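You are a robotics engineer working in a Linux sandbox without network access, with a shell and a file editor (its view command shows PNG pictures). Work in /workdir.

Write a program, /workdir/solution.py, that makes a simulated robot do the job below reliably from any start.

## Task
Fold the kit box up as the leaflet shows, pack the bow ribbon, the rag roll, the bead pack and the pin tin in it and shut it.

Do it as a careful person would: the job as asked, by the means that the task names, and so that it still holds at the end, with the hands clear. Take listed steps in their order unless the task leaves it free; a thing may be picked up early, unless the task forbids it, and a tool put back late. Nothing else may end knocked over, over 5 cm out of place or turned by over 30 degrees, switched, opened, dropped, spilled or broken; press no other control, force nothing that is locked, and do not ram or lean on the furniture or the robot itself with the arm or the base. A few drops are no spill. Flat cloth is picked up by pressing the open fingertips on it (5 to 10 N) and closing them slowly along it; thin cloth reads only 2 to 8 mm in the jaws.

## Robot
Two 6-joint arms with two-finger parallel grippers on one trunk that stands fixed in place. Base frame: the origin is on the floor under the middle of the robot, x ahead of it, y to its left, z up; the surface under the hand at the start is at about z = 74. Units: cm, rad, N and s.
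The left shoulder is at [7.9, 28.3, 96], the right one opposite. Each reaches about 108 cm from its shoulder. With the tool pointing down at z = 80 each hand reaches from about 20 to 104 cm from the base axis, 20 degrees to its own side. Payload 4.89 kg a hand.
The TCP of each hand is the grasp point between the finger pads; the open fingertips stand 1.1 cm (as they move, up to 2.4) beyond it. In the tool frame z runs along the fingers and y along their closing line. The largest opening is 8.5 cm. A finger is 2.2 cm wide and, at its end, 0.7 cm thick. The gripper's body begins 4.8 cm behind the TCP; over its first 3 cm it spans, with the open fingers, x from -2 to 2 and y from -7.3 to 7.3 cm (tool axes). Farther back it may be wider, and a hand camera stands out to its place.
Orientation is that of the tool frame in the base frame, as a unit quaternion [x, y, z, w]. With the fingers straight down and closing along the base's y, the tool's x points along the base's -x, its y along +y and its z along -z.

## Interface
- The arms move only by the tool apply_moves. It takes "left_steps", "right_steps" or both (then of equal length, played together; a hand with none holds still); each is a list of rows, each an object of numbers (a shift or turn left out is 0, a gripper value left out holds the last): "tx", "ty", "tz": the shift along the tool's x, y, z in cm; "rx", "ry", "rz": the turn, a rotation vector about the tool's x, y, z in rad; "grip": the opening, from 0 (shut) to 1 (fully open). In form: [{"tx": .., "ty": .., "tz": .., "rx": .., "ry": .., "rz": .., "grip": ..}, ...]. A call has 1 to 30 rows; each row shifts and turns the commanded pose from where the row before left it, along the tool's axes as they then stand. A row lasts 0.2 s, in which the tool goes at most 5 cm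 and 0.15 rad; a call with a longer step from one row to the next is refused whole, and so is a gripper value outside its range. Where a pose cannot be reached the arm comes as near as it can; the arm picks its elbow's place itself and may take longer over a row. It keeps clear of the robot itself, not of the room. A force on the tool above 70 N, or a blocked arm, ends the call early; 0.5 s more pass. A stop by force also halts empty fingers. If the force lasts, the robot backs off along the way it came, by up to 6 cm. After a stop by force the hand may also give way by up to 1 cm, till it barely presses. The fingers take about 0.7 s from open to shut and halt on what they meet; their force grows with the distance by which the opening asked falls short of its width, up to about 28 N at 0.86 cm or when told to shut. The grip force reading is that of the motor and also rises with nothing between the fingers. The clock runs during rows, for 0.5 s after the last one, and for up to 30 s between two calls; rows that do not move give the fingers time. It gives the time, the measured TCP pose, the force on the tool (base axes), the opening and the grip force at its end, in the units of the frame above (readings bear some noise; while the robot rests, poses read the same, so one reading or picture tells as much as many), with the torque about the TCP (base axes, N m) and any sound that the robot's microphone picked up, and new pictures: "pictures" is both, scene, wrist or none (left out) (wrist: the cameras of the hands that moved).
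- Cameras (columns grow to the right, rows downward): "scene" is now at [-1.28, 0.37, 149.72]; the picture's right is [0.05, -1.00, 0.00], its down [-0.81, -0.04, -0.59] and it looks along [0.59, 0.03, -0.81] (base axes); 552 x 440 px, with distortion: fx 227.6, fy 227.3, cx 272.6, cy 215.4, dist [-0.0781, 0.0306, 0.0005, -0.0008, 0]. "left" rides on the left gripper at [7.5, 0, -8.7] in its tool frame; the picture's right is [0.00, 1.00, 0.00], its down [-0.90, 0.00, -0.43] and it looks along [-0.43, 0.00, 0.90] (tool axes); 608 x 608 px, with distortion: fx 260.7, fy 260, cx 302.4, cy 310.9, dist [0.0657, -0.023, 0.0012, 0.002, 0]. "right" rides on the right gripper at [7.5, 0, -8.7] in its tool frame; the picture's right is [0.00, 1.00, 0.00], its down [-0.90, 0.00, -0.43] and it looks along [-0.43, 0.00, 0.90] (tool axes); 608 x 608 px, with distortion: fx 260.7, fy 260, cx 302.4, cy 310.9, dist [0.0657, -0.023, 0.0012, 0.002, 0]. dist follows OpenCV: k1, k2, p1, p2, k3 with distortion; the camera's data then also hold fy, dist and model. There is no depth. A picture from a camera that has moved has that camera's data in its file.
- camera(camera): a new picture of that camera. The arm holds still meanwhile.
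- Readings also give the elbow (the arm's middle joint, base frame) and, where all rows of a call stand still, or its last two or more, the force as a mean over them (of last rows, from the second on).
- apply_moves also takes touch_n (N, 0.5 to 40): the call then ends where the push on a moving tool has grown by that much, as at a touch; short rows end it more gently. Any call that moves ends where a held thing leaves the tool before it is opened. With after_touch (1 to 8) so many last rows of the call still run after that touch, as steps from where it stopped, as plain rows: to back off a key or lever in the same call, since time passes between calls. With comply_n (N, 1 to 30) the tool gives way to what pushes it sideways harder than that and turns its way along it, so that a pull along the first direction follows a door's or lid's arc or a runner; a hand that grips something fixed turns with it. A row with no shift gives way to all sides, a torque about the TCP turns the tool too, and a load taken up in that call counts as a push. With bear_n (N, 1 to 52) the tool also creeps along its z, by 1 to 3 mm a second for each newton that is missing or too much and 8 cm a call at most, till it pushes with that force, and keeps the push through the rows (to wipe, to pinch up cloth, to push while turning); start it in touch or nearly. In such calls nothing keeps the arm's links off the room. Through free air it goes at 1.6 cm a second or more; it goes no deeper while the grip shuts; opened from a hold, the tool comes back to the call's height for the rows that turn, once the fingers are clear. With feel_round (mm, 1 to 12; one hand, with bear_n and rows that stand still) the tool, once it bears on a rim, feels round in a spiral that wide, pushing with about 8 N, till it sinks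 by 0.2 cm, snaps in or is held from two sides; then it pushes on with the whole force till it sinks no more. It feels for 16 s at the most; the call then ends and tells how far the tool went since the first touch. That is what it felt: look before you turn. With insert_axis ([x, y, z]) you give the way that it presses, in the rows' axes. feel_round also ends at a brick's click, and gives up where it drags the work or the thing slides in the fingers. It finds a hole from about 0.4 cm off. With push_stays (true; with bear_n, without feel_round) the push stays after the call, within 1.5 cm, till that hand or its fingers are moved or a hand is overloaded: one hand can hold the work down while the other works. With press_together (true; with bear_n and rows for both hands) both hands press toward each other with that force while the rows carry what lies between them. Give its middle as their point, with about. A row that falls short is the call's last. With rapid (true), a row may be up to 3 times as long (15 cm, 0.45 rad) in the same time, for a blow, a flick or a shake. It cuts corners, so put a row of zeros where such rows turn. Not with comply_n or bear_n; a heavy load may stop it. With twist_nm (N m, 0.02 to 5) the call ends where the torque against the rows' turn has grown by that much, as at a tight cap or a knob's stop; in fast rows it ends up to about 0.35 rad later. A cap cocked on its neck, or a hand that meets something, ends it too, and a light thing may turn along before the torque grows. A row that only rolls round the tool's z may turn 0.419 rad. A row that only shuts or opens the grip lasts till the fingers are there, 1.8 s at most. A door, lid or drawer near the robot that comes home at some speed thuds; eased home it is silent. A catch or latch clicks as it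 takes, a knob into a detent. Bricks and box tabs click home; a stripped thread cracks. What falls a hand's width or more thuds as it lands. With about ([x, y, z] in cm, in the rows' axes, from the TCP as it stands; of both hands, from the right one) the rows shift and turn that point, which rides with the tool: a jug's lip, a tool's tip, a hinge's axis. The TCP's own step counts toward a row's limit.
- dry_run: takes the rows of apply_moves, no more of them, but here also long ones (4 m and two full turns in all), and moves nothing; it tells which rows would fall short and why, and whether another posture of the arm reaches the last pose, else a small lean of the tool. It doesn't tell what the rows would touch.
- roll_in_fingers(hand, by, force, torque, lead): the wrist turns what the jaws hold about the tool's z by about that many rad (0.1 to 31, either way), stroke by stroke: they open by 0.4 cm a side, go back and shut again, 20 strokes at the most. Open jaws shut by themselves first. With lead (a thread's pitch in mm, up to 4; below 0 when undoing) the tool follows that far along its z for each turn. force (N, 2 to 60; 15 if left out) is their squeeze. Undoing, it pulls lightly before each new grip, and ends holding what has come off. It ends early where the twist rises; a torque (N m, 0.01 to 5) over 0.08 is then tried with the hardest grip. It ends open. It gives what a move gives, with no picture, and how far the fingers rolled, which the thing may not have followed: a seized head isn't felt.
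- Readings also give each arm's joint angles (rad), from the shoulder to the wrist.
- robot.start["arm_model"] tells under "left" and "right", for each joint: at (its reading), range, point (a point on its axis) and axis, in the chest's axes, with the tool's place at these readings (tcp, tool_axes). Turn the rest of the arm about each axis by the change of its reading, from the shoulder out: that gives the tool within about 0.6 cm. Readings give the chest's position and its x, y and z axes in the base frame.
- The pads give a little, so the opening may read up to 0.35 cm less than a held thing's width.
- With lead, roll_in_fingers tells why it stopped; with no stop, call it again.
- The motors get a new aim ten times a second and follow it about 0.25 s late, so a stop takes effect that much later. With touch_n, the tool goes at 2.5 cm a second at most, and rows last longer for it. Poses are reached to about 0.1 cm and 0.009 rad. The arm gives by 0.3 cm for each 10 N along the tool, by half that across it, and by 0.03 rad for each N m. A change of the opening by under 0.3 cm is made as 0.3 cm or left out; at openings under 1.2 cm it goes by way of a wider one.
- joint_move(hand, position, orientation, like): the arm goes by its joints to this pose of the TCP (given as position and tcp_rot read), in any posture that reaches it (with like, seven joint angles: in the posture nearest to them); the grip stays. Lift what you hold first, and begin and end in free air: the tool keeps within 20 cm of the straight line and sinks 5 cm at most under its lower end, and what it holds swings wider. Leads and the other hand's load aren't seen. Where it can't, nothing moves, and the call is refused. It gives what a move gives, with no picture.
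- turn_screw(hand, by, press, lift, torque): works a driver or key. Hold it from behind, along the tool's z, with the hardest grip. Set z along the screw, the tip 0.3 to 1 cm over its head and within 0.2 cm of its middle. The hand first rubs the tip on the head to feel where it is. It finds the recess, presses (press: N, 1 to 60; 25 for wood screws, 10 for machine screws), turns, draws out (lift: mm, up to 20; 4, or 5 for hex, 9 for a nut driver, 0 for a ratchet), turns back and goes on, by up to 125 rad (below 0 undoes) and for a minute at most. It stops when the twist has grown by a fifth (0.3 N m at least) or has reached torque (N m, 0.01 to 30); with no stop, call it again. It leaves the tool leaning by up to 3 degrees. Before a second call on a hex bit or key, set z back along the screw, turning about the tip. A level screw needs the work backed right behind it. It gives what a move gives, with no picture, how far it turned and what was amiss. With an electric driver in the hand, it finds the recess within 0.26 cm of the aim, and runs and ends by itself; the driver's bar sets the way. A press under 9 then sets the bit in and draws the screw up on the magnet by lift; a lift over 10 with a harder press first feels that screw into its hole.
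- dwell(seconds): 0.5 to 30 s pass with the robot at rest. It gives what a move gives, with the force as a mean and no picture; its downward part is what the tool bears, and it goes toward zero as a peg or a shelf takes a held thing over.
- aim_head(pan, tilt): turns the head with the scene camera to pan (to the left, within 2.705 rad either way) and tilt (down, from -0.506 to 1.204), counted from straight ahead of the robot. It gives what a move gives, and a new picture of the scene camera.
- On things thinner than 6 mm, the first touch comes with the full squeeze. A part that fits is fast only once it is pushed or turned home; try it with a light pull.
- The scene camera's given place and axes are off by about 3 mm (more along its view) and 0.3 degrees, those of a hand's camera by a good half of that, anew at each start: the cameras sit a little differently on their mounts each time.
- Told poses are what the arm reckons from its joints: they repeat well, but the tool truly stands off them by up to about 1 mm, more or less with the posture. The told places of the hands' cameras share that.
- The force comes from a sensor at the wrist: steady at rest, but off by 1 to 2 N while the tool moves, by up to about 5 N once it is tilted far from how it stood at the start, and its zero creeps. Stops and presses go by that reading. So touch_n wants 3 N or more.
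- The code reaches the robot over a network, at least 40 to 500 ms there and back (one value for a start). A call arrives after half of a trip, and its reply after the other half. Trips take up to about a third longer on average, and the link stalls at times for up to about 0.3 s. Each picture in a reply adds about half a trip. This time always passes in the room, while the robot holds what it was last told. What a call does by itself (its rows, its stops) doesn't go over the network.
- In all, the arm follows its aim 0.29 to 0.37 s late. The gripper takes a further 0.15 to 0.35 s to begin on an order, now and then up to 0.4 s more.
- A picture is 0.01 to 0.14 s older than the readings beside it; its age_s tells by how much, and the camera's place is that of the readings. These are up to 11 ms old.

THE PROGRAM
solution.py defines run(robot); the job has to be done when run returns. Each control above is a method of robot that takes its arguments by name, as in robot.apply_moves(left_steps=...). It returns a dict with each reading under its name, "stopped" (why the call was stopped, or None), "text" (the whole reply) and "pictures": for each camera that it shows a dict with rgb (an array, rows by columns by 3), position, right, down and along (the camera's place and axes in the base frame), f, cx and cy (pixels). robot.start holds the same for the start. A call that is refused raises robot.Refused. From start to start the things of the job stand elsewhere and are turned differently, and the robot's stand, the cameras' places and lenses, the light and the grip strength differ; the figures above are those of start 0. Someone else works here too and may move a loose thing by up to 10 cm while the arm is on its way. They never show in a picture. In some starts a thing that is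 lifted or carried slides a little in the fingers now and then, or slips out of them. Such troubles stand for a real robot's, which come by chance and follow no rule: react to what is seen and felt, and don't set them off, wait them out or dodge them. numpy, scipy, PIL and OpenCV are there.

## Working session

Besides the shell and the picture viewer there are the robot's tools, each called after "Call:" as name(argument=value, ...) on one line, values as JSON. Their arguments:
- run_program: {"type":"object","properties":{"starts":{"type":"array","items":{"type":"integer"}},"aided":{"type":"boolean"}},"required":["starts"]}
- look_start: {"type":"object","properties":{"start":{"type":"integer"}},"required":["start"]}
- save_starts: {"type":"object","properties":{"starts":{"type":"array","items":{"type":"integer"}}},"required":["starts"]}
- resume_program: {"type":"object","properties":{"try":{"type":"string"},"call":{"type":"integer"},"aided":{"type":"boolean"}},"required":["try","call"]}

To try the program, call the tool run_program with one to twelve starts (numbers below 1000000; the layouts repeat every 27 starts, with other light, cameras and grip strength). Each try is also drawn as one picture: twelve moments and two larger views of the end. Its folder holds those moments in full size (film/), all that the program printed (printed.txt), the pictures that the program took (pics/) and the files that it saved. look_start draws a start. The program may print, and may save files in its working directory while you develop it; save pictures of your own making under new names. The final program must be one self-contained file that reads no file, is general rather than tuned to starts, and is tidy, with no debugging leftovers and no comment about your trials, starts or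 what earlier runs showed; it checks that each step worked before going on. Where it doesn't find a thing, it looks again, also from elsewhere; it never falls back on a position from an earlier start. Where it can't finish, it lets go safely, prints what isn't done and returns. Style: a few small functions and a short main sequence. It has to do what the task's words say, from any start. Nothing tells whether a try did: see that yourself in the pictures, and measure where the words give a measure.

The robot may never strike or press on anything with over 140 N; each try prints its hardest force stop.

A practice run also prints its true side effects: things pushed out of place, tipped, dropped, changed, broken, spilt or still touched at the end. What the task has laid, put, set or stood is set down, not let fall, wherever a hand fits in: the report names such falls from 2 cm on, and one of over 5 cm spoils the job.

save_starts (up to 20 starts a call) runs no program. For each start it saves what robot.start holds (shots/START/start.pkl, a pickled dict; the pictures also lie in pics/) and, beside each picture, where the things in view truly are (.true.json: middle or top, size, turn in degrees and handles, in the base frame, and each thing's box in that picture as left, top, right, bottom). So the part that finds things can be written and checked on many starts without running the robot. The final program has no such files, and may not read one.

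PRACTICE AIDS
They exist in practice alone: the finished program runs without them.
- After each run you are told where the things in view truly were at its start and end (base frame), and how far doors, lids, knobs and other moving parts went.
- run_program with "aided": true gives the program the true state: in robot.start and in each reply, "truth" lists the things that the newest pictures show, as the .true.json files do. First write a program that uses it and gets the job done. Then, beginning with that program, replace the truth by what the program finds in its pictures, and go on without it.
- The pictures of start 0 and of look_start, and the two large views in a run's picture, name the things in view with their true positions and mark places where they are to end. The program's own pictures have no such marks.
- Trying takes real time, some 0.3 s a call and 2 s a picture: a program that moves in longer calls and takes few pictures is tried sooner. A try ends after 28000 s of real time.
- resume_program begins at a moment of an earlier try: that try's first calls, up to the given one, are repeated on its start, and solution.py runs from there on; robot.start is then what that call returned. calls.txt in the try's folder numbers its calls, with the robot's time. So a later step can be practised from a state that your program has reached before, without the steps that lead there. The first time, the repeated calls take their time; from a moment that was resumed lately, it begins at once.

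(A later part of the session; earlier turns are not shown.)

```bash
cd /workdir && cat src/c_rig.py
```

```text
# ---------------------------------------------------------------- moving and planning

Option = namedtuple('Option', 'cost poses data', defaults=[None])
Rated = namedtuple('Rated', 'score room spheres option')
Choice = namedtuple('Choice', 'score room hand job other')


class Task:
    """The ways to do a step: options for one hand, and maybe pins for the other, all in the box frame.

    The touched panels are no obstacles, the resting ones need the table under them, and tips holds the
    box's own turn and shift at each pose.
    """

    def __init__(self, angles, jobs, pins=(), touched=(), held=(), resting=(), hands=tuple(SIDE), tips=()):
        self.jobs, self.pins, self.hands, self.tips = jobs, pins, hands, tips
        self.resting = None if resting is None else np.concatenate([PANELS[name].outline for name in ('base', *resting)])
        self.card, self.untouched = (standing(card_points(angles, [n for n in PANELS if n not in skip]), tips)
                                     for skip in (held, touched))


def standing(points, all_of_them=False):
    return cKDTree(np.r_[NOTHING, points if all_of_them else points[points[:, 2] > 0.8]])


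def parking(hand, swing):
    way = heading(swing * SIDE[hand])
    return shoulder(hand) + 44 * way + 9 * Z, upright(-way), 8.5


class Cell:
    """The robot with its commanded poses, and what is known of the box and the things round it."""

    def __init__(self, robot):
        self.robot, self.reply = robot, robot.start
        self.aim = {hand: self.measured(hand) for hand in SIDE}
        self.mounts, self.trust = {camera: np.zeros(6) for camera in ('scene', *SIDE)}, np.eye(12) / 0.18 ** 2
        self.place, self.board, self.angles = (TABLE * Z, 0.0), None, dict.fromkeys(PANELS, 0.0)
        self.table, self.fixtures, self.things, self.goods = rectangle(-200, 200, -200, 200), cKDTree(STAND), {}, {}

    def measured(self, hand):
        R = Rotation.from_quat(self.reply[hand + '_tcp_rot']).as_matrix()
        gap = float(np.clip(self.reply[hand + '_finger_gap'], 0, 8.5))
        return self.reply[hand + '_position'] + tip_length(gap) * R[:, 2], R, gap

    def force(self, hand):
        return np.array(self.reply[hand + '_wrist_force'], float)

    def avoid(self, **things):
        """Note the points of things that the arms keep clear of."""
        self.things.update(things)
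        self.fixtures = cKDTree(np.concatenate([STAND, *self.things.values()]))

    def view(self, camera):
        self.reply = {**self.reply, **self.robot.camera(camera=camera)}
        return self.shown(camera)

    def shown(self, camera):
        arms = np.concatenate([arm_spheres(hand, [self.measured(hand)])[0][0] for hand in SIDE])
        return View(camera, self.reply['pictures'][camera], arms, self.mounts[camera])

    def wait(self, seconds):
        self.reply = self.robot.dwell(seconds=seconds)

    def rows(self, hand, poses, step):
        """Rows for apply_moves, each with the number of the pose that it leads to."""
        for k, ((tip0, R0, gap0), (tip1, R1, gap1)) in enumerate(zip([self.aim[hand]] + poses, poses)):
            shift = tip1 - tip_length(gap1) * R1[:, 2] - tip0 + tip_length(gap0) * R0[:, 2]
            turn = Rotation.from_matrix(R0.T @ R1).as_rotvec()
            n = 1 + int(max(norm(shift) / step, norm(turn) / 0.145))
            for i in range(n):
                axes = R0 @ Rotation.from_rotvec(turn * i / n).as_matrix()
                values = np.r_[axes.T @ shift / n, turn / n, gap1 / 8.5]
                yield k, dict(zip(('tx', 'ty', 'tz', 'rx', 'ry', 'rz', 'grip'), map(float, values)))

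    def move(self, hand, poses, step=4.5, holding=False, **options):
        """Go through poses of the base frame; tells whether the last one was reached."""
        numbers, rows = zip(*self.rows(hand, poses, step))
        for i in range(0, len(rows), 30):
            self.reply = self.robot.apply_moves(**{hand + '_steps': list(rows[i:i + 30])}, **options)
            done = not self.reply['stopped'] and 'out of reach' not in self.reply['text']
            if not done:
                break
        if done and 'bear_n' not in options:
            self.aim[hand] = poses[-1]
            return True
        tip, R, gap = self.measured(hand)
        self.aim[hand] = tip + (tip_length(poses[-1][2]) - tip_length(gap)) * R[:, 2], R, poses[-1][2]
        lost = re.search(r'row (\d+).*left the tool', self.reply['text'])
        if lost and not holding:
            return self.move(hand, poses[numbers[min(i + int(lost[1]), len(rows) - 1)]:], step, **options)
        return done

    def work(self, hand, poses, step=4.5, **options):
        """Go through poses of the box frame; tells whether the last one was reached."""
        return self.move(hand, posed(poses, self.place), step, **options)

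    def room(self, hand, poses, place, card, tips=(), load=0.0):
        """Spheres of the arm at poses of the base frame, and at each pose its least margin."""
        spheres, joints = arm_spheres(hand, poses)
        local = unplaced(spheres, place)
        for k, (R, t) in enumerate(tips):
            local[k::len(tips)] = (local[k::len(tips)] - t) @ R
        sizes = RADII.copy()
        sizes[TIPS] += load - 1
        things = self.fixtures.query(spheres, distance_upper_bound=9)[0] - sizes
        walls = card.query(local, distance_upper_bound=7.5)[0] - sizes
        table = (spheres[..., 2] - sizes - TABLE)[:, TIPS.stop:]
        return spheres, np.min([joints, things.min(1), 3 * walls.min(1), 3 * table.min(1)], 0)

    def route(self, hand, goal, load=0.0):
        """Poses that lead through free air to a pose of the base frame, or None."""
        start, card = self.aim[hand], standing(card_points(self.angles))
        other = arm_spheres(OTHER[hand], [self.aim[OTHER[hand]]])[0]
        spheres, room = self.room(hand, [goal], self.place, card, load=load)
        if apart(spheres, other)[0] < 0.5 or room[0] < -1:
            return None
        dice, best = np.random.default_rng(0), (-0.7, None)
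        for attempt in range(250):
            stops = [start, goal]
            if attempt:
                direct, spread = [start] + blend(hand, start, goal), 3 + attempt / 12
                at = np.sort(dice.choice([0, 0, 0.25, 0.5, 0.75, 1, 1], dice.integers(1, 3)))
                lift = spread * dice.uniform(-0.3, 1.3) * Z
                stops[1:1] = [shifted(direct[round(t * (len(direct) - 1))], lift + dice.normal(0, spread / 2, 3) * [1, 1, 0])
                              for t in at]
            path = [pose for a, b in zip(stops, stops[1:]) for pose in blend(hand, a, b) + [b]]
            spheres, room = self.room(hand, [start] + path, self.place, card, load=load)
            room = np.minimum(room, apart(spheres, other) - 1)
            gone = np.r_[0, np.cumsum(norm(np.diff(spheres, axis=0)).max(1))]
            wanted = np.min([room[0] + gone / 8, room[-1] + (gone[-1] - gone) / 8, 0 * gone + 2], 0)
            best = max(best, ((room - wanted).min(), path), key=lambda item: item[0])
            if best[0] > -0.15:
                break
        return best[1]

    def travel(self, hand, goal):
        """Go through free air to a pose of the base frame; the other arm makes way if it has to."""
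        path, other = self.route(hand, goal), OTHER[hand]
        nearby = [shifted(self.aim[other], by + 12 * SIDE[other] * k * Y) for k in (1, 0) for by in (8 * Z, 18 * Z, 10 * (X + Z))]
        for aside in [parking(other, swing) for swing in (25, 55, 85, 115)] + nearby:
            if path is None:
                way = self.route(other, aside)
                path = way and self.move(other, way) and self.route(hand, goal) or None
        if path is None or not self.move(hand, path + [goal] * 2):
            raise Failed(f'the {hand} arm finds no free way')

    def ranked(self, hand, options, place, card, tips):
        if not options:
            return []
        poses = posed([pose for option in options for pose in option.poses], place)
        spheres, room = self.room(hand, poses, place, card, tips)
        wraps = np.abs(np.diff(wrist_roll(hand, *stack(poses)).reshape(len(options), -1))).max(1, initial=0) > np.pi
        rooms = room.reshape(len(options), -1).min(1) - 9 * wraps
        rated = [Rated(min(room, 2.5) - option.cost, room, s, option)
                 for option, s, room in zip(options, np.split(spheres, len(options)), rooms) if room > -1]
        return sorted(rated, key=lambda item: -item.score)

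    def idle(self, hand, place, n):
        """Options for a hand with nothing to do: stay, or swing aside."""
        poses = [self.aim[hand]] + [parking(hand, swing) for swing in (25, 55, 85, 115)]
        return [Option(0.05 * k, posed([pose], inverse(place)) * n) for k, pose in enumerate(poses)]

    def choose(self, task, place):
        """The hand, its job and the other hand's part with the most room all round."""
        best = Choice(-9, -9, None, None, None)
        support = 9 if task.resting is None else depth_inside(self.table, placed(task.resting, place)).min() + 1
        for hand in task.hands if support > -1 else ():
            jobs = self.ranked(hand, task.jobs, place, task.untouched, task.tips)
            others = jobs and self.ranked(OTHER[hand], task.pins or self.idle(OTHER[hand], place, len(task.tips) or 1),
                                          place, task.card, task.tips)
            for job, other in itertools.product(jobs[:30], others[:200]):
                room, cost = min(job.room, other.room, support, 2.5), job.option.cost + other.option.cost
                if room - cost > best.score:
                    room = min(room, apart(job.spheres, other.spheres).min() - (1 if task.pins else 3))
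                    best = max(best, Choice(room - cost, room, hand, job.option, other.option), key=lambda item: item.score)
        return best

    def bring(self, choice):
        """Take both hands to the first poses of their parts."""
        if choice.room < -0.3:
            raise Failed('there is no room for the hands')
        for hand, option in [(OTHER[choice.hand], choice.other), (choice.hand, choice.job)] * 2:
            goal = posed(option.poses[:1], self.place)[0]
            if norm(goal[0] - self.aim[hand][0]) + np.abs(goal[1] - self.aim[hand][1]).max() + abs(goal[2] - self.aim[hand][2]) > 0.01:
                self.travel(hand, goal)
```

```bash
cd /workdir && cat src/e_fold.py
```

```text
# ---------------------------------------------------------------- side walls, wings and flap

def astride(site, inner, tilt, gap):
    """Jaws across a crease, tilted inward, with the inner fingertip at (out, up) of it."""
    crease, way, axes = site
    R = rot(np.cross(way, Z), tilt) @ axes
    out, up = np.array(inner) + gap / 2 * np.array([cos(tilt), sin(tilt)])
    return crease * [1, 1, 0] + out * way + up * Z + 1.1 * np.sign(np.round(axes[2, 0], 3)) * R[:, 0], R, gap


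def stroke(site, length, start, push=1.1, squeeze=0.6):
    """One finger pins the card, the other sticks to a low panel's edge and lifts it as the hand tilts."""
    inset, height = 7.9 - length * cos(start), max(length * sin(start), 0.2)
    poses = [astride(site, (-inset, 0.3), -2, 8.5)]
    for tilt in np.r_[[-2] * 7, np.arange(-2, 20, 1.0)]:
        tip = np.array([-inset, 0.3 + 0.7 * sin(max(tilt, 0))])
        foot = tip + height * np.array([-sin(tilt), cos(tilt)]) - [0, 0.15]
        along = foot @ [cos(tilt), sin(tilt)]
        gap = np.sqrt(along ** 2 + length ** 2 - foot @ foot) - along
        poses.append(astride(site, tip + [squeeze / 2 + push * sin(tilt), -push], tilt, gap - squeeze))
    return poses


def scoop(site, length, start, lead=0.4, sink=0.5):
    """Pinch a panel between its edge and its inner face, so that it stands up in the jaws."""
    height = min(length * sin(start) - 0.3, 2.4)

    def at(angle, gap):
        width = (0.3 + height * cos(angle)) / sin(angle)
        middle = length * cos(angle) + 0.15 * sin(angle) - width / 2
        return astride(site, (middle - gap / 2, length * sin(angle) - height - sink), 0, gap)
    angles = np.arange(start, 90.1, 0.5)
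    widths = (0.3 + height * cos(angles)) / sin(angles)
    gaps = np.arange(widths[0] - lead, 1.2, -0.33)
    poses, angle = [at(start, widths[0] + 1.6)] + [at(start, gaps[0] if len(gaps) else 0.0)] * 6, start
    for gap in gaps[1:]:
        poses.append(at(angle, gap))
        angle = np.interp(-gap - lead, -widths, angles)
        poses.append(at(angle, gap))
    return poses + [at(a, 0.0) for a in np.r_[angle, np.linspace(angle, 90, 10)]], length - height - sink / 2


def bend(site, radius, angle):
    """Shut jaws on a panel's faces."""
    return astride(site, (radius * cos(angle), 0.15 + radius * sin(angle)), angle - 90, 0.0)


def on_edge(site, length, angle, press):
    """Shut fingertips pressed on a panel's edge."""
    press = np.interp(angle, [95, 140], [press, 0.15])
    return astride(site, (length * cos(angle), 0.15 + length * sin(angle) + 0.15 * abs(cos(angle)) - press), 0, 0.0)


def span(name):
    """How far a panel reaches from its crease."""
    return ((PANELS[name].outline - PANELS[name].crease) @ PANELS[name].way).max()


def raising(angles, name, tilt):
    parent, middle, way, _ = PANELS[name]
    across, length, jobs = np.cross(Z, way), span(name), []
    for at, camera, lean in itertools.product((0,) if name in WINGS else (0, -3, 3), (1, -1), (-24, -12, 0, 12, 24)):
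        site = middle + at * across, way, rot(way, lean) @ upright(camera * across)
        first, *_, last = stroke(site, length, 0, 0, 0)
        poses = [raised(first, 7), first, last, scoop(site, length, 22)[0][0], bend(site, length - 1.6, tilt)]
        jobs.append(Option(abs(lean) / 15 + abs(at) / 10, poses, site))
    return Task(angles, jobs, touched=family(name), resting=(name, parent))


def lift_edge(cell, hand, site, length, start):
    first, *poses = stroke(site, length, start)
    cell.work(hand, [raised(first, z) for z in (3, 1.2, 0.5, 0.2, -0.1, -0.4, -0.7, -0.9, -1.1)], step=2)
    cell.work(hand, poses)
    cell.work(hand, [gaping(raised(poses[-1], 1.1), 8.5)] * 4 + [raised(first, 7)])


def bend_over(cell, hand, site, length, start, tilt, hold):
    (first, *poses), radius = scoop(site, length, start)
    tilts = [bend(site, radius, angle) for angle in np.linspace(90, tilt, 12)]
    cell.work(hand, [raised(first, 5), raised(first, 1), first], step=2)
    cell.work(hand, poses + tilts[:1] * 2 + tilts)
    cell.wait(hold)
    free = gaping(tilts[0], 4 if tilt > 140 else 6)
    cell.work(hand, tilts[::-2] + tilts[:1] + [free] * 5 + [raised(free, 6)])


def topple(cell, hand, site, length, start, end):
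    """Press on a standing panel's edge with about 8 N and drag it inward and down."""
    first = on_edge(site, length, start, 0.35)
    cell.work(hand, [raised(first, 3)] * 5 + [raised(first, 0.8)], step=2)
    idle = cell.force(hand)[2]
    cell.work(hand, [first] * 3, step=0.4)
    press = 0.35 * np.clip(8 / max(cell.force(hand)[2] - idle, 1), 1, 2)
    poses = [on_edge(site, length, angle, press) for angle in np.r_[start, np.linspace(start, end, 28)]]
    cell.work(hand, poses)
    cell.wait(0.5 if end < 170 else 15)
    cell.work(hand, [raised(pose, 0.5 + press - 0.35) for pose in poses[:5:-3]] + [raised(first, 6)])


def fold_up(cell, name, least, tilt, hold, end):
    """Lift a panel by strokes, bend it over in the jaws, and press it farther if it still springs back too far."""
    length = span(name)
    for _ in range(14):
        if cell.angles[name] >= least:
            return
        choice = approach(cell, raising(cell.angles, name, tilt))
        hand, site, start = choice.hand, choice.job.data, max(cell.angles[name], 0)
        if length * sin(start) < 1.7:
            lift_edge(cell, hand, site, length, start)
            expected = start + 9
        elif start < least - 16 or not end:
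            tilt += 1.6 * (least + 6 - start) * (start > least - 16)
            bend_over(cell, hand, site, length, start, tilt, hold)
            expected = 0.6 * (tilt - 15) + hold / 6
        else:
            topple(cell, hand, site, length, start, end)
            expected, end = 0.6 * (end - 15), min(end + 4, 172)
        look(cell, hand, **{name: expected})
    raise Failed(f'the {name} does not stand')


def raise_sides(cell):
    """The side that is the easier to get at comes first, since the box can only be turned by a standing wall."""
    for name in sorted(SIDES, key=lambda side: -best_slide(cell, [raising(cell.angles, side, 149)])[0]):
        fold_up(cell, name, 82, 149, 30, 160)


# ---------------------------------------------------------------- ears

def pin_options(spots):
    """Open fingertips on the card, leaning about their closing line with the camera on top."""
    options = []
    for (x, y), way, lean in itertools.product(spots, range(0, 360, 30), (10, 25, 38)):
        R = rot(np.cross(Z, heading(way)), lean) @ upright(-heading(way))
        pose = np.array([x, y, 0.3 + 1.1 * sin(lean)]) - 1.1 * cos(lean) * heading(way), R, 8.0
        options.append(Option(lean / 100, [raised(pose, 7), pose]))
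    return options


def pin(cell, hand, pose):
    """Press the card onto the table; the push stays while the other hand works."""
    cell.work(hand, [raised(pose, 1.5), raised(pose, 0.05)], step=2)
    cell.move(hand, [cell.aim[hand]] * 8, bear_n=25, push_stays=True, insert_axis=(pose[1].T @ -Z).tolist())


def ear_grip(name, angles, turn, camera, lean):
    """Jaws on an ear's faces, with the fingers along its crease."""
    _, crease, way, _ = PANELS[name]
    out = np.sign(crease[0]) * X
    grip = crease + 5.2 * way, rot(Z, lean) @ np.column_stack([camera * way, np.cross(-out, camera * way), -out]), 0.0
    return carried([grip], *folded(name, {**angles, name: turn}))[0]


def turning_in(angles, name, over):
    jobs = []
    for camera, lean in itertools.product((1, -1), (0, 15, -15)):
        path = [ear_grip(name, angles, turn, camera, lean) for turn in np.linspace(angles[name], over, 24)]
        above, clear = (backed(gaping(ear_grip(name, angles, turn, camera, lean), 3), 7) for turn in (angles[name], 97))
        jobs.append(Option(abs(lean) / 15, [above] + path[::4] + [path[-1], clear], path))
    pins = pin_options(itertools.product((-4, 4), (-17.5, 19, 27)))
    return Task(angles, jobs, pins, touched=(name, PANELS[name].parent), resting=('inner',))


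def fold_ear(cell, name, over=157):
    """Roll an ear inward in the jaws, while the other hand keeps the box from turning along."""
    corner = PANELS[name].crease * Y + PANELS[PANELS[name].parent].crease * X
    for _ in range(4):
        start = cell.angles[name]
        if start >= 88:
            return
        _, _, hand, job, hold = approach(cell, turning_in(cell.angles, name, over))
        path, end = job.data, int(np.interp(97, [start, over], [0, 23]))
        pin(cell, OTHER[hand], hold.poses[1])
        cell.work(hand, [gaping(path[0], 3)] + path[:1] * 5, step=2)
        lifted = [raised(turned(pose, corner, X, 1.5 * np.sign(corner[1])), 0.25) for pose in path]
        cell.work(hand, lifted)
        cell.wait(12)
        free = gaping(path[end], 3)
        cell.work(hand, lifted[:end:-1] + [path[end]] + [free] * 4 + [backed(free, 7)])
        cell.work(OTHER[hand], [raised(hold.poses[1], 1.5), hold.poses[0]], step=2)
        look(cell, hand, **{name: 0.65 * (over - 15)})
        over = min(over + 5, 167) if cell.angles[name] > 70 else over
    if cell.angles[name] < 88:
        raise Failed(f'the {name} does not stay in')


# ---------------------------------------------------------------- front and back wall

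def tipping(angles, wall):
    """The grip is high and near the pivot and bears on the table, so that the box tips even if it slips in the jaws."""
    _, pivot, ahead, _ = PANELS[wall]
    axis, turns, jobs = np.cross(Z, ahead), np.linspace(0, 92, 31), []
    for name, camera, lean in itertools.product(SIDES, (1, -1), (45, 53, 35, 25)[:4 if wall == 'front' else 2]):
        _, crease, way, _ = PANELS[name]
        R, t = folded(name, angles)
        grip = R @ (crease + 2.9 * way + 7.5 * ahead) + t, R @ np.column_stack([camera * Y, np.cross(-way, camera * Y), -way]), 0.0
        grip = turned(grip, grip[0], R @ Z * np.sign(R[0, 2] * axis[0]), -lean)
        path = [raised(turned(grip, pivot, axis, turn), -min(turn / 50, 0.25)) for turn in turns]
        jobs.append(Option(abs(lean - 45) / 30, [gaping(shifted(backed(grip, 2), 4.5 * R @ way), 3)] + path[::6], path))
    tips = [(rot(axis, turn), pivot - rot(axis, turn) @ pivot) for turn in np.r_[0, turns[::6]]]
    return Task(angles, jobs, touched=SIDES + EARS + (wall,), resting=(wall,), tips=tips)


def tip_over(cell, wall, least):
    """Hold a side wall and tip the box onto its front or back wall, so that the table folds that wall."""
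    for _ in range(4):
        if cell.angles[wall] >= least:
            return
        _, _, hand, (_, (above, *_), path), _ = approach(cell, tipping(cell.angles, wall))
        free = gaping(path[0], 3)
        cell.work(hand, [backed(free, 2), free] + path[:1] * 6, step=2)
        cell.work(hand, path[1:])
        cell.wait(20)
        cell.work(hand, path[::-1] + [free] * 5 + [backed(free, 2), above])
        look(cell, hand, **{wall: 38})
    if cell.angles[wall] < least - 6:
        raise Failed(f'the {wall} wall does not rise')


def on_inner(front, top, inner, along, lift):
    return on_panel('inner', dict(zip(ROLL, (front, top, inner))), np.array([0, -15.14 - along, -lift]))


def finger_on(state, camera):
    """state: the three creases, distance along the inner wall, lift off it, lean, gap, finger (-1 outer, 1 inner)."""
    *spot, lean, gap, finger = state
    turn = rot(X, -lean)
    return on_inner(*spot) - finger * gap / 2 * turn @ Y, turn @ upright(camera * X), gap


def gripping(front, top, inner, along=3.3, gap=0):
    return front, top, inner, along, -0.15, front + top + inner - 90, gap, 0


def squeezing(front, top, inner, less):
    """One fingertip on the inner wall and one on the front wall, equally far from their fold."""
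    line = on_inner(front, top, inner, 3.5, 0) - on_panel('front', {'front': front}, np.array([0, -11, 0]))
    return front, top, inner, 3.5, -0.2, -np.degrees(np.arctan2(line[2], line[1])), norm(line) - less, 1


# States of the front wall and the hand, and the rows to each, till the inner wall hangs in the box.
ROLLING = [(gripping(88, 12, 12), 12), (gripping(91, 35, 29), 10), ((91, 35, 29, 3.3, 0, 65, 0.3, -1), 1),
           ((91, 36, 30, 3.3, 0, 64, 3, -1), 8), ((91, 42, 33, 3.3, 0, 20, 3, -1), 10), ((91, 45, 35, 3.3, 0, -15, 3, -1), 8),
           ((91, 45, 35, 3.3, 0, -15, 0, -1), 10), ((91, 45, 35, 3.3, 0, 0, 0, 1), 5), ((91, 45, 38, 3.3, 0, -2, 3, 1), 10),
           ((90, 90, 25, 3.3, -0.3, 18, 3, 1), 10), ((90, 70, 15, 3.3, 0, 0, 3, 1), 8), ((90, 70, 15, 3.3, 0, -2, 6.5, 1), 10),
           ((90, 72, 16, 3.3, 0, -35, 6.5, 1), 8), (squeezing(90, 76, 18, 0.2), 4), (squeezing(90, 90, 35, 0.5), 8),
           (squeezing(90, 90, 60, 0.5), 8)]


def pinching(camera, height, gap):
    return np.array([0, -8.82 + max(gap - 1, 0) / 2, height]), upright(camera * X), gap


def rolling_in(angles):
    now = [angles[name] for name in ROLL]
    states = [gripping(*now, 9, 3), gripping(*now, gap=3), gripping(*now)] + [state for state, _ in ROLLING]
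    jobs = [Option(0, [finger_on(state, camera) for state in states], camera) for camera in (1, -1)]
    return Task(angles, jobs, touched=ROLL + EARS[:2])


def roll_in(cell):
    """Roll the inner wall over the ears, pinch it against the front wall and press its tabs into their slots."""
    for _ in range(3):
        _, _, hand, (_, (_, around, grip, *_), camera), _ = approach(cell, rolling_in(cell.angles))
        cell.work(hand, [around] + [grip] * 5, step=2)
        state = gripping(*(cell.angles[name] for name in ROLL))
        for key, n in ROLLING:
            cell.work(hand, [finger_on(s, camera) for s in between([state, key], n)])
            state = key
        cell.work(hand, [pinching(camera, z, 3.2) for z in (2.2, 2.2, 2.2, 1.5, 0.9, 0.9)]
                  + [pinching(camera, 0.8, gap) for gap in (2.8, 2.4, 2, 1.6, 1.2, 0, 0, 0, 0, 0, 0)])
        shut = pinching(camera, 0.8, 0)
        for lean in (0, 0, 6, -6, 0, 6, -6, 0):
            if cell.reply[hand + '_finger_gap'] > 1.15:
                cell.work(hand, [turned(shut, shut[0], X, lean)] * 12)
        cell.work(hand, [gaping(shut, 5)] * 4 + [raised(gaping(shut, 5), 9)])
        top = np.array([0, -8.7, 4.0]), upright(camera * X), 0.0
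        cell.work(hand, [raised(top, 5)] * 4 + [raised(top, 2), top, top, raised(top, 7)], step=0.7)
        look(cell, hand, front=90, top=90, inner=90)
        if locked(cell.angles):
            return cell.angles.update(dict.fromkeys(SIDES + EARS[:2] + ROLL, 90.0))
    raise Failed('the inner wall does not lock')


# ---------------------------------------------------------------- the lid

def lifting_lid(angles):
    states = between([(angles['back'], angles['lid']), (40, 56)], 14) + between([(40, 56), (42, 25)], 7)
    jobs = []
    for wing, camera, lean, y in itertools.product(WINGS, (1, -1), (30, 40, 50, 60), (21, 23, 25)):
        grip = np.array([PANELS[wing].crease[0], y, 0.6 + 1.1 * sin(lean)]), rot(X, -lean) @ upright(camera * Y), 0.0
        path = [raised(carried([grip], *folded('lid', {'back': back, 'lid': lid}))[0], 0.05)
                for back, lid in [(angles['back'], angles['lid'])] + states]
        R, t = folded('lid', {'back': 42, 'lid': 25})
        path.append(turned(path[-1], R @ PANELS[wing].crease + t, R @ np.cross(PANELS[wing].way, Z), 10))
        clear = backed(gaping(path[-1], 3.5), 7)
        jobs.append(Option(lean / 100, [backed(gaping(path[0], 3), 7)] + path[:15:7] + [clear], path))
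    return Task(angles, jobs, touched=LID)


def raise_lid(cell):
    """Take the lid by a wing and bend it up, so that it can be pushed from behind."""
    for _ in range(3):
        if cell.angles['back'] + cell.angles['lid'] > 52:
            return
        _, _, hand, (_, (*_, clear), path), _ = approach(cell, lifting_lid(cell.angles))
        cell.work(hand, [gaping(path[0], 3)] + path[:1] * 5, step=2)
        cell.work(hand, path[1:] + [gaping(path[-1], 3.5)] * 4 + [clear])
        look(cell, hand, back=42, lid=22)
    if cell.angles['back'] + cell.angles['lid'] < 45:
        raise Failed('the lid does not rise')


def leaning(point, lean, aside):
    """Both fingertips against something from behind."""
    turn = rot(X, -lean)
    return point + aside * X + 1.1 * turn @ Y, turn @ upright(Y), 7.0


def behind_lid(state, aside):
    """On the lid's back, or on its top edge while that stands out farther."""
    back, total, along, lean = state
    point, edge = on_panel('lid', {'back': back, 'lid': total - back}, np.array([[0, 14.45 + along, 0], [0, 31.9, 0]]))
    return leaning(np.array([0, max(point[1], edge[1]), point[2]]), lean, aside)


def on_flap(state, camera):
    """The lower fingertip on the flap's outer face, 3 cm from the lid."""
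    total, flap, tilt, slack = state
    gap = min(3 * sin(flap) / sin(180 - total + tilt) + slack, 8.5)
    point = on_panel('flap', {'back': 90, 'lid': total - 90, 'flap': flap}, np.array([0, 34.75, 0]))
    return point + gap / 2 * rot(X, tilt) @ Y, rot(X, tilt) @ upright(camera * X), gap


def on_lid(state, camera):
    total, tilt, gap = state
    point = on_panel('lid', {'back': 90, 'lid': total - 90}, np.array([0, 27.8, 0]))
    return point - gap / 2 * rot(X, tilt) @ Y, rot(X, tilt) @ upright(camera * X), gap


def closing(angles):
    back, total, flap = angles['back'], angles['back'] + angles['lid'], angles['flap']
    keys = [(back, total, 15, 0)] + [key for key in ((62, 90, 14.5, 0), (88, 128, 14.3, 0), (90, 138, 12, 10), (90, 148, 7.5, 20))
                                     if key[1] > min(total + 5, 147)]
    pins = []
    for aside in (0, 2.5, -2.5):
        push = [behind_lid(state, aside) for state in keys[:1] + between(keys, 7)]
        first, stop = shifted(push[0], 1.5 * Y), leaning(np.array([0, 9.35, 4.3]), 15, aside)
        pins.append(Option(abs(aside) / 5, [backed(first, 6), first, push[-1], stop], push))
    tuck = [(148, flap, 30, 2), (151, flap + 6, 30, 2), (151, 85, 30, 2), (151, 108, 30, 1), (160, 108, 30, 0.4), (168.5, 108, 30, 0.3)]
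    jobs = []
    for camera in (1, -1):
        poses = [on_flap(state, camera) for state in tuck]
        down = [on_lid(state, camera) for state in between([(168.5, 30, poses[-1][2]), (170, 15, 5.2), (175, 8, 5.5), (181.5, 8, 5.5)], 7)]
        paths = [on_flap(state, camera) for state in tuck[:1] + between(tuck, 7)], down
        jobs.append(Option(0, [backed(poses[0], 6)] + poses + down[-1:] + [raised(down[-1], 7)], paths))
    return Task(angles, jobs, pins, touched=LID, held=LID)


def back_out(cell, hand, path):
    """Go back along a path from where the hand was stopped."""
    at = norm(stack(posed(path, cell.place))[0] - cell.aim[hand][0]).argmin()
    cell.work(hand, path[at::-1], step=2)


def shut_lid(cell):
    """One hand pushes the lid over and then backs the box; the other tucks the flap in and presses the lid down."""
    for _ in range(3):
        _, _, hand, (_, (above, *_, clear), (tuck, down)), (_, (_, first, _, stop), push) = approach(cell, closing(cell.angles))
        rear = OTHER[hand]
        cell.work(rear, [first] + push)
        cell.angles.update(back=90, lid=58)
        measure(cell, [cell.view(hand), cell.view(rear)], {})
        cell.work(hand, tuck[:8], step=2)
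        cell.work(rear, [shifted(stop, Y + 4 * Z), shifted(stop, Y), stop], step=2)
        cell.work(hand, tuck[8:22])
        tucked = cell.work(hand, tuck[22:] + down[:-4], touch_n=10)
        if tucked:
            cell.work(hand, down[-4:])
        cell.work(rear, [shifted(stop, Y), shifted(stop, 8 * Y + Z)], step=2)
        if tucked:
            cell.wait(30)
            cell.work(hand, [raised(down[-1], 1)], step=0.2)
            cell.work(hand, [clear], step=1)
            look(cell, hand, back=88, lid=91, flap=89)
        else:
            back_out(cell, hand, [above] + tuck + down)
            look(cell, hand, back=50, lid=40, flap=72)
        if cell.angles['back'] + cell.angles['lid'] > 175:
            return
    raise Failed('the lid does not stay shut')
```

```bash
cd /workdir && cat src/b_see.py src/d_fit.py
```

```text
# ---------------------------------------------------------------- pictures

GRID = np.stack(np.meshgrid(np.arange(0., 140), np.arange(-130., 80), TABLE, indexing='ij'), -1)[:, :, 0]


class View:
    """A picture with its camera and the arms' spheres, which hide parts of it."""

    def __init__(self, name, picture, arms, mount):
        self.name, self.lens, self.arms = name, picture, arms
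        self.colour = cv2.GaussianBlur(np.log(picture['rgb'].astype(np.float32) + 12), (0, 0), 0.8)
        self.remount(mount)

    def remount(self, mount):
        """mount is how the camera truly sits off its told place: a shift and a turn in its own axes."""
        axes = np.array([self.lens[key] for key in ('right', 'down', 'along')], float)
        self.eye = self.lens['position'] + mount[:3] @ axes
        self.axes = Rotation.from_rotvec(mount[3:], degrees=True).as_matrix().T @ axes

    def project(self, points):
        d = (points - self.eye) @ self.axes.T
        x, y = np.moveaxis(d[..., :2] / np.maximum(d[..., 2:], 0.1), -1, 0)
        k1, k2, p1, p2, k3 = self.lens['dist']
        r2 = np.minimum(x * x + y * y, 2.8)
        g = 1 + r2 * (k1 + r2 * (k2 + r2 * k3))
        return np.stack([self.lens['f'] * (x * g + 2 * p1 * x * y + p2 * (r2 + 2 * x * x)) + self.lens['cx'],
                         self.lens['fy'] * (y * g + p1 * (r2 + 2 * y * y) + 2 * p2 * x * y) + self.lens['cy']], -1)

    def read(self, pixels):
        """Logarithms of red, green and blue at an array of rows of pixels."""
        return cv2.remap(self.colour, pixels.astype(np.float32), None, cv2.INTER_LINEAR, borderMode=cv2.BORDER_REPLICATE)

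    def shows(self, points):
        pixels, rays, spheres = self.project(points), points - self.eye, self.arms - self.eye
        inside = np.all((pixels > 6) & (pixels < np.array(self.colour.shape[1::-1]) - 6), -1)
        along, far2 = unit(rays) @ spheres.T, (spheres ** 2).sum(1)
        size = np.tile(RADII, 2) * 1.15 + 0.3
        hit = (along > size) & (along < np.linalg.norm(rays, axis=-1)[..., None]) & (far2 - along ** 2 < size ** 2)
        return inside & (rays @ self.axes[2] > 1) & ~hit.any(-1)


def edges(view, points, ways, reach):
    """Edges that cross the normals of lines at points, within reach pixels.

    Gives their offsets and strengths, and by how many pixels each line moves for a cm along x, y and z.
    """
    pixels = view.project(points)
    slopes = (view.project(points[:, None] + 0.01 * np.eye(3)) - pixels[:, None]) / 0.01
    along = unit(np.einsum('ni,nij->nj', ways, slopes))
    normals, steps = along[:, ::-1] * [1, -1], np.arange(-reach - 2, reach + 3)
    lines = pixels[:, None] + steps[:, None] * normals[:, None]
    colour = sum(view.read(lines + k * along[:, None]) for k in (-3, -1.5, 0, 1.5, 3)) / 5
    rise = norm(colour[:, 2:] - colour[:, :-2]) / 2
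    before, at, after = rise[:, :-2], rise[:, 1:-1], rise[:, 2:]
    peak = (at >= before) & (at > after)
    offsets = steps[2:-2] + peak * (after - before) / (2 * np.maximum(2 * at - before - after, 1e-6))
    return offsets, peak * at ** 2 / (at ** 2 + 0.05 ** 2), np.einsum('nij,nj->ni', slopes, normals)


def nearest(offsets, strengths, spread):
    """For each line, the weight and offset of the edge that suits it best."""
    weights = strengths * np.exp(-(offsets / spread) ** 2 / 2)
    return weights.max(1), offsets[np.arange(len(offsets)), weights.argmax(1)]


def traits(view, points):
    """Warmth, greenness and brightness at a grid of points, against those of the blue table; and where they count."""
    def sample(grid):
        colour = view.read(view.project(grid))
        near = norm(grid - view.eye) < 3 * (view.eye[2] - TABLE)
        return colour @ np.array([[1, 0, -1], [-0.5, 1, -0.5], [1 / 3] * 3]).T, view.shows(grid) & near & (colour.max(2) > 3.6)
    (values, seen), (table, lit) = sample(points), sample(GRID[::2, ::2])
    table = table[lit & (table[..., 2] > 4)]
    if len(table) < 100:
        return np.moveaxis(values, 2, 0), 0 * seen
    return np.moveaxis(values - np.median(table[table[:, 0] <= np.percentile(table[:, 0], 16)], 0), 2, 0), seen


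def surfaces(views):
    """Maps of the table's plane: where it looks like the table, like paper and like card or wood."""
    votes, counts = 0, 0
    for view in views:
        (warmth, _, light), seen = traits(view, GRID)
        seen = seen * (light > -0.9)
        votes += seen * np.array([warmth < 0.13, (warmth > 0.15) & (warmth < 0.38), warmth > 0.4])
        counts += seen
    return votes / np.maximum(counts, 1)


def filled(outlines, place, shape=GRID.shape[:2], corner=GRID[0, 0]):
    """Map of the cells that outlines cover at a place (origin, yaw)."""
    mask = np.zeros(shape, np.float32)
    for outline in outlines:
        cv2.fillPoly(mask, [np.int32(16 * (placed(outline, place) - corner)[:, 1::-1])], 1, shift=4)
    return mask


def peak(scores, yaws, grid):
    """The highest score in a stack of maps, and its place."""
    k, *at = np.unravel_index(np.argmax(scores), np.shape(scores))
    return scores[k][tuple(at)], (grid[tuple(at)], float(yaws[k]))


def match(thing, inside, around, outside):
    """Score and place where one map is high within the inside outlines, and another in the outside ones round them."""
    yaws, scores = range(-180, 180, 3), []
    for yaw in yaws:
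        core, halo = (filled(outlines, (0, yaw), (81, 81), -40) for outlines in (inside, outside))
        halo *= 1 - core
        scores.append(sum(cv2.filter2D(np.float32(image), -1, mask / mask.sum() / 2, borderType=cv2.BORDER_CONSTANT)
                          for image, mask in ((thing, core), (around, halo))))
    return peak(scores, yaws, GRID)


BLANK = [panel[3] for panel in PANELS.values()]
BOARD = rectangle(-5.5, 5.5, -17, 17)


def find_things(views):
    """The least score, the places of the blank, the board and the leaflet's foot, and the table's outline."""
    table, paper, card = surfaces(views)
    a, blank = match(card - table, BLANK, table - card, [outline + 3 * heading(way) for outline in BLANK for way in range(0, 360, 45)])
    b, board = match(card + paper - table, [BOARD * 0.95], table - card - paper, [rectangle(-8, 8, -19.5, 19.5)])
    known = ndimage.binary_dilation(filled(BLANK, blank) + filled([BOARD], board), iterations=2)
    parts = ndimage.label(ndimage.binary_opening(table > 0.6, np.ones((3, 3))) | known)[0]
    top = (parts == np.bincount(parts[known]).argmax()) & (table > 0.6)
    outline = GRID[top][ConvexHull(GRID[top][:, :2]).vertices]
    free = known | (filled([outline], (0, 0)) == 0)
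    c, leaflet = match(np.where(free, -1, card + paper - table), [rectangle(-20, 20, 0.5, 5)], table - card - paper, [rectangle(-24, 24, -3, 1.5)])
    return min(a + 0.2, b + 0.1, c), blank, board, leaflet, outline


# Width, length and height of the goods; all but the bead pack are round.
GOODS = {'bow ribbon': (5.4, 5.4, 2.5), 'rag roll': (5.2, 5.2, 2.6), 'bead pack': (4.4, 6.0, 2.4), 'pin tin': (5.0, 5.0, 2.2)}


def good_outline(name):
    width, length, height = GOODS[name]
    if width != length:
        return rectangle(-width / 2, width / 2, -length / 2, length / 2, height)
    return np.array([width / 2 * heading(a) + height * Z for a in range(0, 360, 15)])


def good_points(name, place):
    top = sheet(good_outline(name))
    return placed(np.r_[top, top * [1, 1, 0.4]], place)


def edge_map(values, seen):
    """Edges of a stack of maps, as complex numbers with twice their normals' angles and a size of up to 1."""
    slopes = ndimage.gaussian_filter(values, (0, 0.7, 0.7), (0, 1, 0)) + 1j * ndimage.gaussian_filter(values, (0, 0.7, 0.7), (0, 0, 1))
    return seen * (slopes ** 2).sum(0) / ((np.abs(slopes) ** 2).sum(0) + 0.04 ** 2)


def rim_match(lines, outline):
    """Map of how well edges run along an outline, with four cells to a cm."""
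    points, ways = trace(outline, 0.4)
    return -np.mean([(np.roll(lines, -np.int32(np.round(4 * point[:2])), (0, 1)) * (way[0] - 1j * way[1]) ** 2).real
                     for point, way in zip(points, ways)], 0)


def find_goods(view, near, table):
    """Score and place of each good's best match within 24 cm of a point and within the table's outline."""
    grid = np.stack(np.meshgrid(*[np.arange(-24, 24, 0.25) + middle for middle in near[:2]], TABLE, indexing='ij'), -1)[:, :, 0]
    (warmth, green, light), seen = top = traits(view, grid + 2.9 * Z)
    lines = 0.85 * edge_map(*top) + 0.4 * edge_map(*traits(view, grid + 0.6 * Z))
    plain, tin, mean, square = (ndimage.uniform_filter(1.0 * image, 13) for image in (
        seen * (warmth > 0.11) * (warmth < 0.55) * (green < 0.13), seen * (green > 0.13), light, light ** 2))
    check = square - mean ** 2 > 0.2 ** 2
    looks = {'bow ribbon': plain * ~check, 'rag roll': plain * check, 'bead pack': plain * ~check, 'pin tin': tin * 1.4}
    found = {}
    for name, like in looks.items():
        yaws = range(0, 180 if name == 'bead pack' else 1, 4)
        weight = np.clip(2.5 * like - 0.9, 0, 1) * (depth_inside(table, grid) > 0)
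        found[name] = peak([weight * rim_match(lines, placed(good_outline(name), (0, yaw))) for yaw in yaws], yaws, grid)
    return found


def leaflet_points(place):
    return placed(np.array([(x, 9.65 + s * 10.2 * (1 - z / 28), z) for x in np.linspace(-21.5, 21.5, 36)
                            for z in np.linspace(0, 27, 24) for s in (1, -1)]), place)


# ---------------------------------------------------------------- measuring the box

def flat_lines(name):
    """Points on both rims of a panel's cut edges, each with its direction and the normals of the faces that meet there."""
    points, ways = trace(PANELS[name].outline, 0.8)
    out = np.cross(ways, Z)
    out *= np.sign(((points - points.mean(0)) * out).sum(1, keepdims=True))
    creases = [panel for key, panel in PANELS.items() if name in (key, panel.parent)]
    cut = np.all([np.abs((points - panel.crease) @ panel.way) > 0.05 for panel in creases], 0) & (name != 'base')
    return np.concatenate([np.stack([points + 0.15 * face, ways, out, face + 0 * out], 1)[cut] for face in (Z, -Z)])


def crease_lines(name, angle):
    """The like for the outside and the inside of a well bent crease, in the axes of the flat parent."""
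    _, crease, way, outline = PANELS[name]
    points, _ = trace(outline, 0.8)
    points = points[(np.abs((points - crease) @ way) < 0.05) & (angle > 30)]
    axis = np.cross(way, Z)
    face, inward = rot(axis, angle) @ Z, rot(axis, angle / 2) @ Z
    lines = [(-0.17 * inward, axis, -Z, -face), (0.15 / max(cos(angle / 2), 0.5) * inward, axis, 0 * Z, 0 * Z)]
    return np.concatenate([points[:, None] * [[1], [0], [0], [0]] + line for line in lines])


HINGES = list(PANELS)[1:]
CUTS = {name: flat_lines(name) for name in PANELS}
HULLS = {name: ConvexHull(panel.outline[:, :2]).equations for name, panel in PANELS.items()}
MOVES = np.array([[name in family(hinge) for hinge in HINGES] for name in PANELS])


def sighted(views, place, angles, names):
    """For each view, the points of the named panels' edges that it should show, their directions and panels."""
    frames = {name: folded(name, angles) for name in PANELS}
    parts = [(name, name, CUTS[name]) for name in names]
    parts += [(PANELS[name].parent, name, crease_lines(name, angles[name])) for name in names if name != 'base']
    lines = np.concatenate([flat @ frames[owner][0].T for owner, _, flat in parts])
    points = lines[:, 0] + np.concatenate([frames[owner][1] + 0 * flat[:, 0] for owner, _, flat in parts])
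    owners, mates = (np.concatenate([[list(PANELS).index(part[k])] * len(part[2]) for part in parts]).astype(int) for k in (0, 1))
    inside = norm(lines[:, 2]) == 0
    for view in views:
        eye = unplaced(view.eye, place)
        rays = unit(eye - points)
        seen = (np.einsum('nij,nj->ni', lines[:, 2:], rays).max(1) > 0.1) | inside
        seen &= np.abs((rays * lines[:, 1]).sum(1)) < 0.95
        for k, (name, (R, t)) in enumerate(frames.items()):
            start, way = (points - t) @ R - 0.15 * Z, rays @ R
            far = -start[:, 2] / np.where(np.abs(way[:, 2]) < 1e-6, 1e-6, way[:, 2])
            within = ((start + far[:, None] * way)[:, :2] @ HULLS[name][:, :2].T + HULLS[name][:, 2]).max(1) < 0.2
            seen &= ~(within & (far > 0) & (inside | (owners != k) & (mates != k)))
        seen[seen] = view.shows(placed(points[seen], place))
        if seen.any():
            yield view, placed(points[seen], place), lines[seen, 1] @ rot(Z, place[1]).T, owners[seen]


def support(views, place, angles, names, spread):
    """For each point of the panels' edges in sight, how well the pictures bear it out."""
    return np.concatenate([[]] + [nearest(*edges(view, points, ways, 4)[:2], spread)[0]
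                                  for view, points, ways, _ in sighted(views, place, angles, names)])


def turn_rates(points, slopes, centre, axis):
    """Pixels that lines move for each degree of a turn about an axis."""
    return np.radians(np.cross(points - centre, slopes) @ axis)


def shift_search(views, place, angles, names):
    """The score and place, within 2.4 cm and 5 degrees, that put the panels' edges best onto those seen."""
    steps = np.array(list(itertools.product(*[np.linspace(-size, size, 17) for size in (2.4, 2.4, 5)])), np.float32)
    scores = -norm(steps * [1, 1, 0.4])
    for view, points, ways, _ in sighted(views, place, angles, names):
        points, ways = points[::3], ways[::3]
        _, strengths, slopes = edges(view, points, ways, 45)
        table = np.max([np.roll(strengths, k, 1) * np.exp(-k * k / 10) for k in range(-5, 6)], 0) - 0.4
        rates = np.c_[slopes[:, :2], turn_rates(points, slopes, place[0], Z)].astype(np.float32)
        scores += np.take_along_axis(table, np.clip(rates @ steps.T + 45.5, 0, 90).astype(int), 1).sum(0)
    best = steps[scores.argmax()]
    return scores.max(), (place[0] + best * [1, 1, 0], place[1] + best[2])


def hinge_search(views, place, angles, name):
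    """The angles with that bend of one crease which suits the pictures best."""
    names = family(name)
    step, best = 1.5 if 'lid' in names else 3, (-np.inf, angles)
    for angle in np.arange(-30 if name in EARS else -3, 100 if name in ROLL + LID[:2] else 125, step):
        trial = {**angles, name: angle}
        if name == 'inner':
            trial['top'] = angle
        if name == 'back' and angles['lid'] > 5:
            trial['lid'] += angles['back'] - angle
        score = (support(views, place, trial, names, 2) - 0.45).sum() - abs(angle - angles[name]) / 15
        best = max(best, (score, trial), key=lambda item: item[0])
    return best[1]


def refine(cell, views, place, angles, doubt):
    """Fit the place, the angles and the cameras' mounts; doubt is how far each may be from what was thought."""
    now = np.r_[place[0][:2], place[1], [angles[name] for name in HINGES], cell.mounts['left'], cell.mounts['right']]
    thought, prior = now.copy(), block_diag(np.diag(1 / np.square(doubt)), cell.trust)
    mounts = dict(cell.mounts)
    for spread in (3, 2.2, 1.6, 1.3, 1.1, 1.1):
        normal, pull = prior.copy(), prior @ (thought - now)
        for view in views:
            view.remount(mounts[view.name])
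        for view, points, ways, owners in sighted(views, place, angles, PANELS):
            offsets, strengths, slopes = edges(view, points, ways, 7)
            weights, misses = nearest(offsets, strengths, spread)
            rates = np.zeros((len(points), len(now)))
            rates[:, :3] = np.c_[slopes[:, :2], turn_rates(points, slopes, place[0], Z)]
            for k, name in enumerate(HINGES):
                parent, crease, way, _ = PANELS[name]
                centre, end = placed(on_panel(parent, angles, np.array([crease, crease + np.cross(way, Z)])), place)
                rates[:, 3 + k] = MOVES[owners, k] * turn_rates(points, slopes, centre, end - centre)
            at = len(doubt) + 6 * list(SIDE).index(view.name)
            rates[:, at:at + 6] = -np.c_[slopes @ view.axes.T, turn_rates(points, slopes, view.eye, view.axes.T)]
            normal += rates.T @ (rates * weights[:, None]) / 40
            pull += rates.T @ (misses * weights) / 40
        now += np.linalg.solve(normal, pull)
        place, angles = (np.r_[now[:2], TABLE], now[2]), {**angles, **dict(zip(HINGES, now[3:]))}
        mounts.update(zip(SIDE, now[-12:].reshape(2, 6)))
    return place, angles, mounts, np.linalg.inv(normal)


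def fit(cell, views, expected, starts):
    """The mean support of the edges, and the box's place, angles, the mounts and their covariance."""
    moved = [name for hinge in expected for name in family(hinge)]
    steady = [name for name in PANELS if name not in moved]
    place = max((shift_search(views, start, cell.angles, steady) for start in starts), key=lambda item: item[0])[1]
    fast = SIDES + EARS[:2] + ROLL if locked(cell.angles) else ()
    doubt, fits = [1, 1, 2] + [8 if name in moved else 0.1 if name in fast else 3 for name in HINGES], []
    for share in (1, 0.4)[:len(expected) or 1]:
        angles = {**cell.angles, **{name: share * angle for name, angle in expected.items()}}
        for name in [name for name in expected if name != 'top'] * min(len(expected), 2):
            angles = hinge_search(views, place, angles, name)
        for name in [name for name in moved if name in EARS and name not in expected]:
            angles = hinge_search(views, place, angles, name)
        found = refine(cell, views, place, angles, doubt)
        weights = support(views, *found[:2], PANELS, 1.5)
        fits.append(((weights - 0.45).sum(), weights.sum() / (len(weights) + 20), found))
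    return max(fits, key=lambda item: item[0])[1:]


def measure(cell, views, expected):
    """Fit the box to the pictures, near its place or else farther round it; tells whether they bear the fit out."""
    origin, yaw = cell.place
    around = [(origin + (x, y, 0), yaw + turn) for x, y, turn in itertools.product(range(-12, 13, 4), range(-12, 13, 4), (-9, 0, 9))]
    for starts in ([cell.place], around):
        score, found = fit(cell, views, expected, starts)
        if score > 0.56:
            cell.place, cell.angles, cell.mounts, covariance = found
            cell.trust = np.linalg.inv(covariance[-12:, -12:])
            return True
    return False


def unmoved(cell, hand, least=0.5):
    """Whether a glance from where the hand stands shows the box's edges where they were."""
    weights = support([cell.view(hand)], cell.place, cell.angles, PANELS, 2.5)
    return weights.sum() >= least * len(weights)
```

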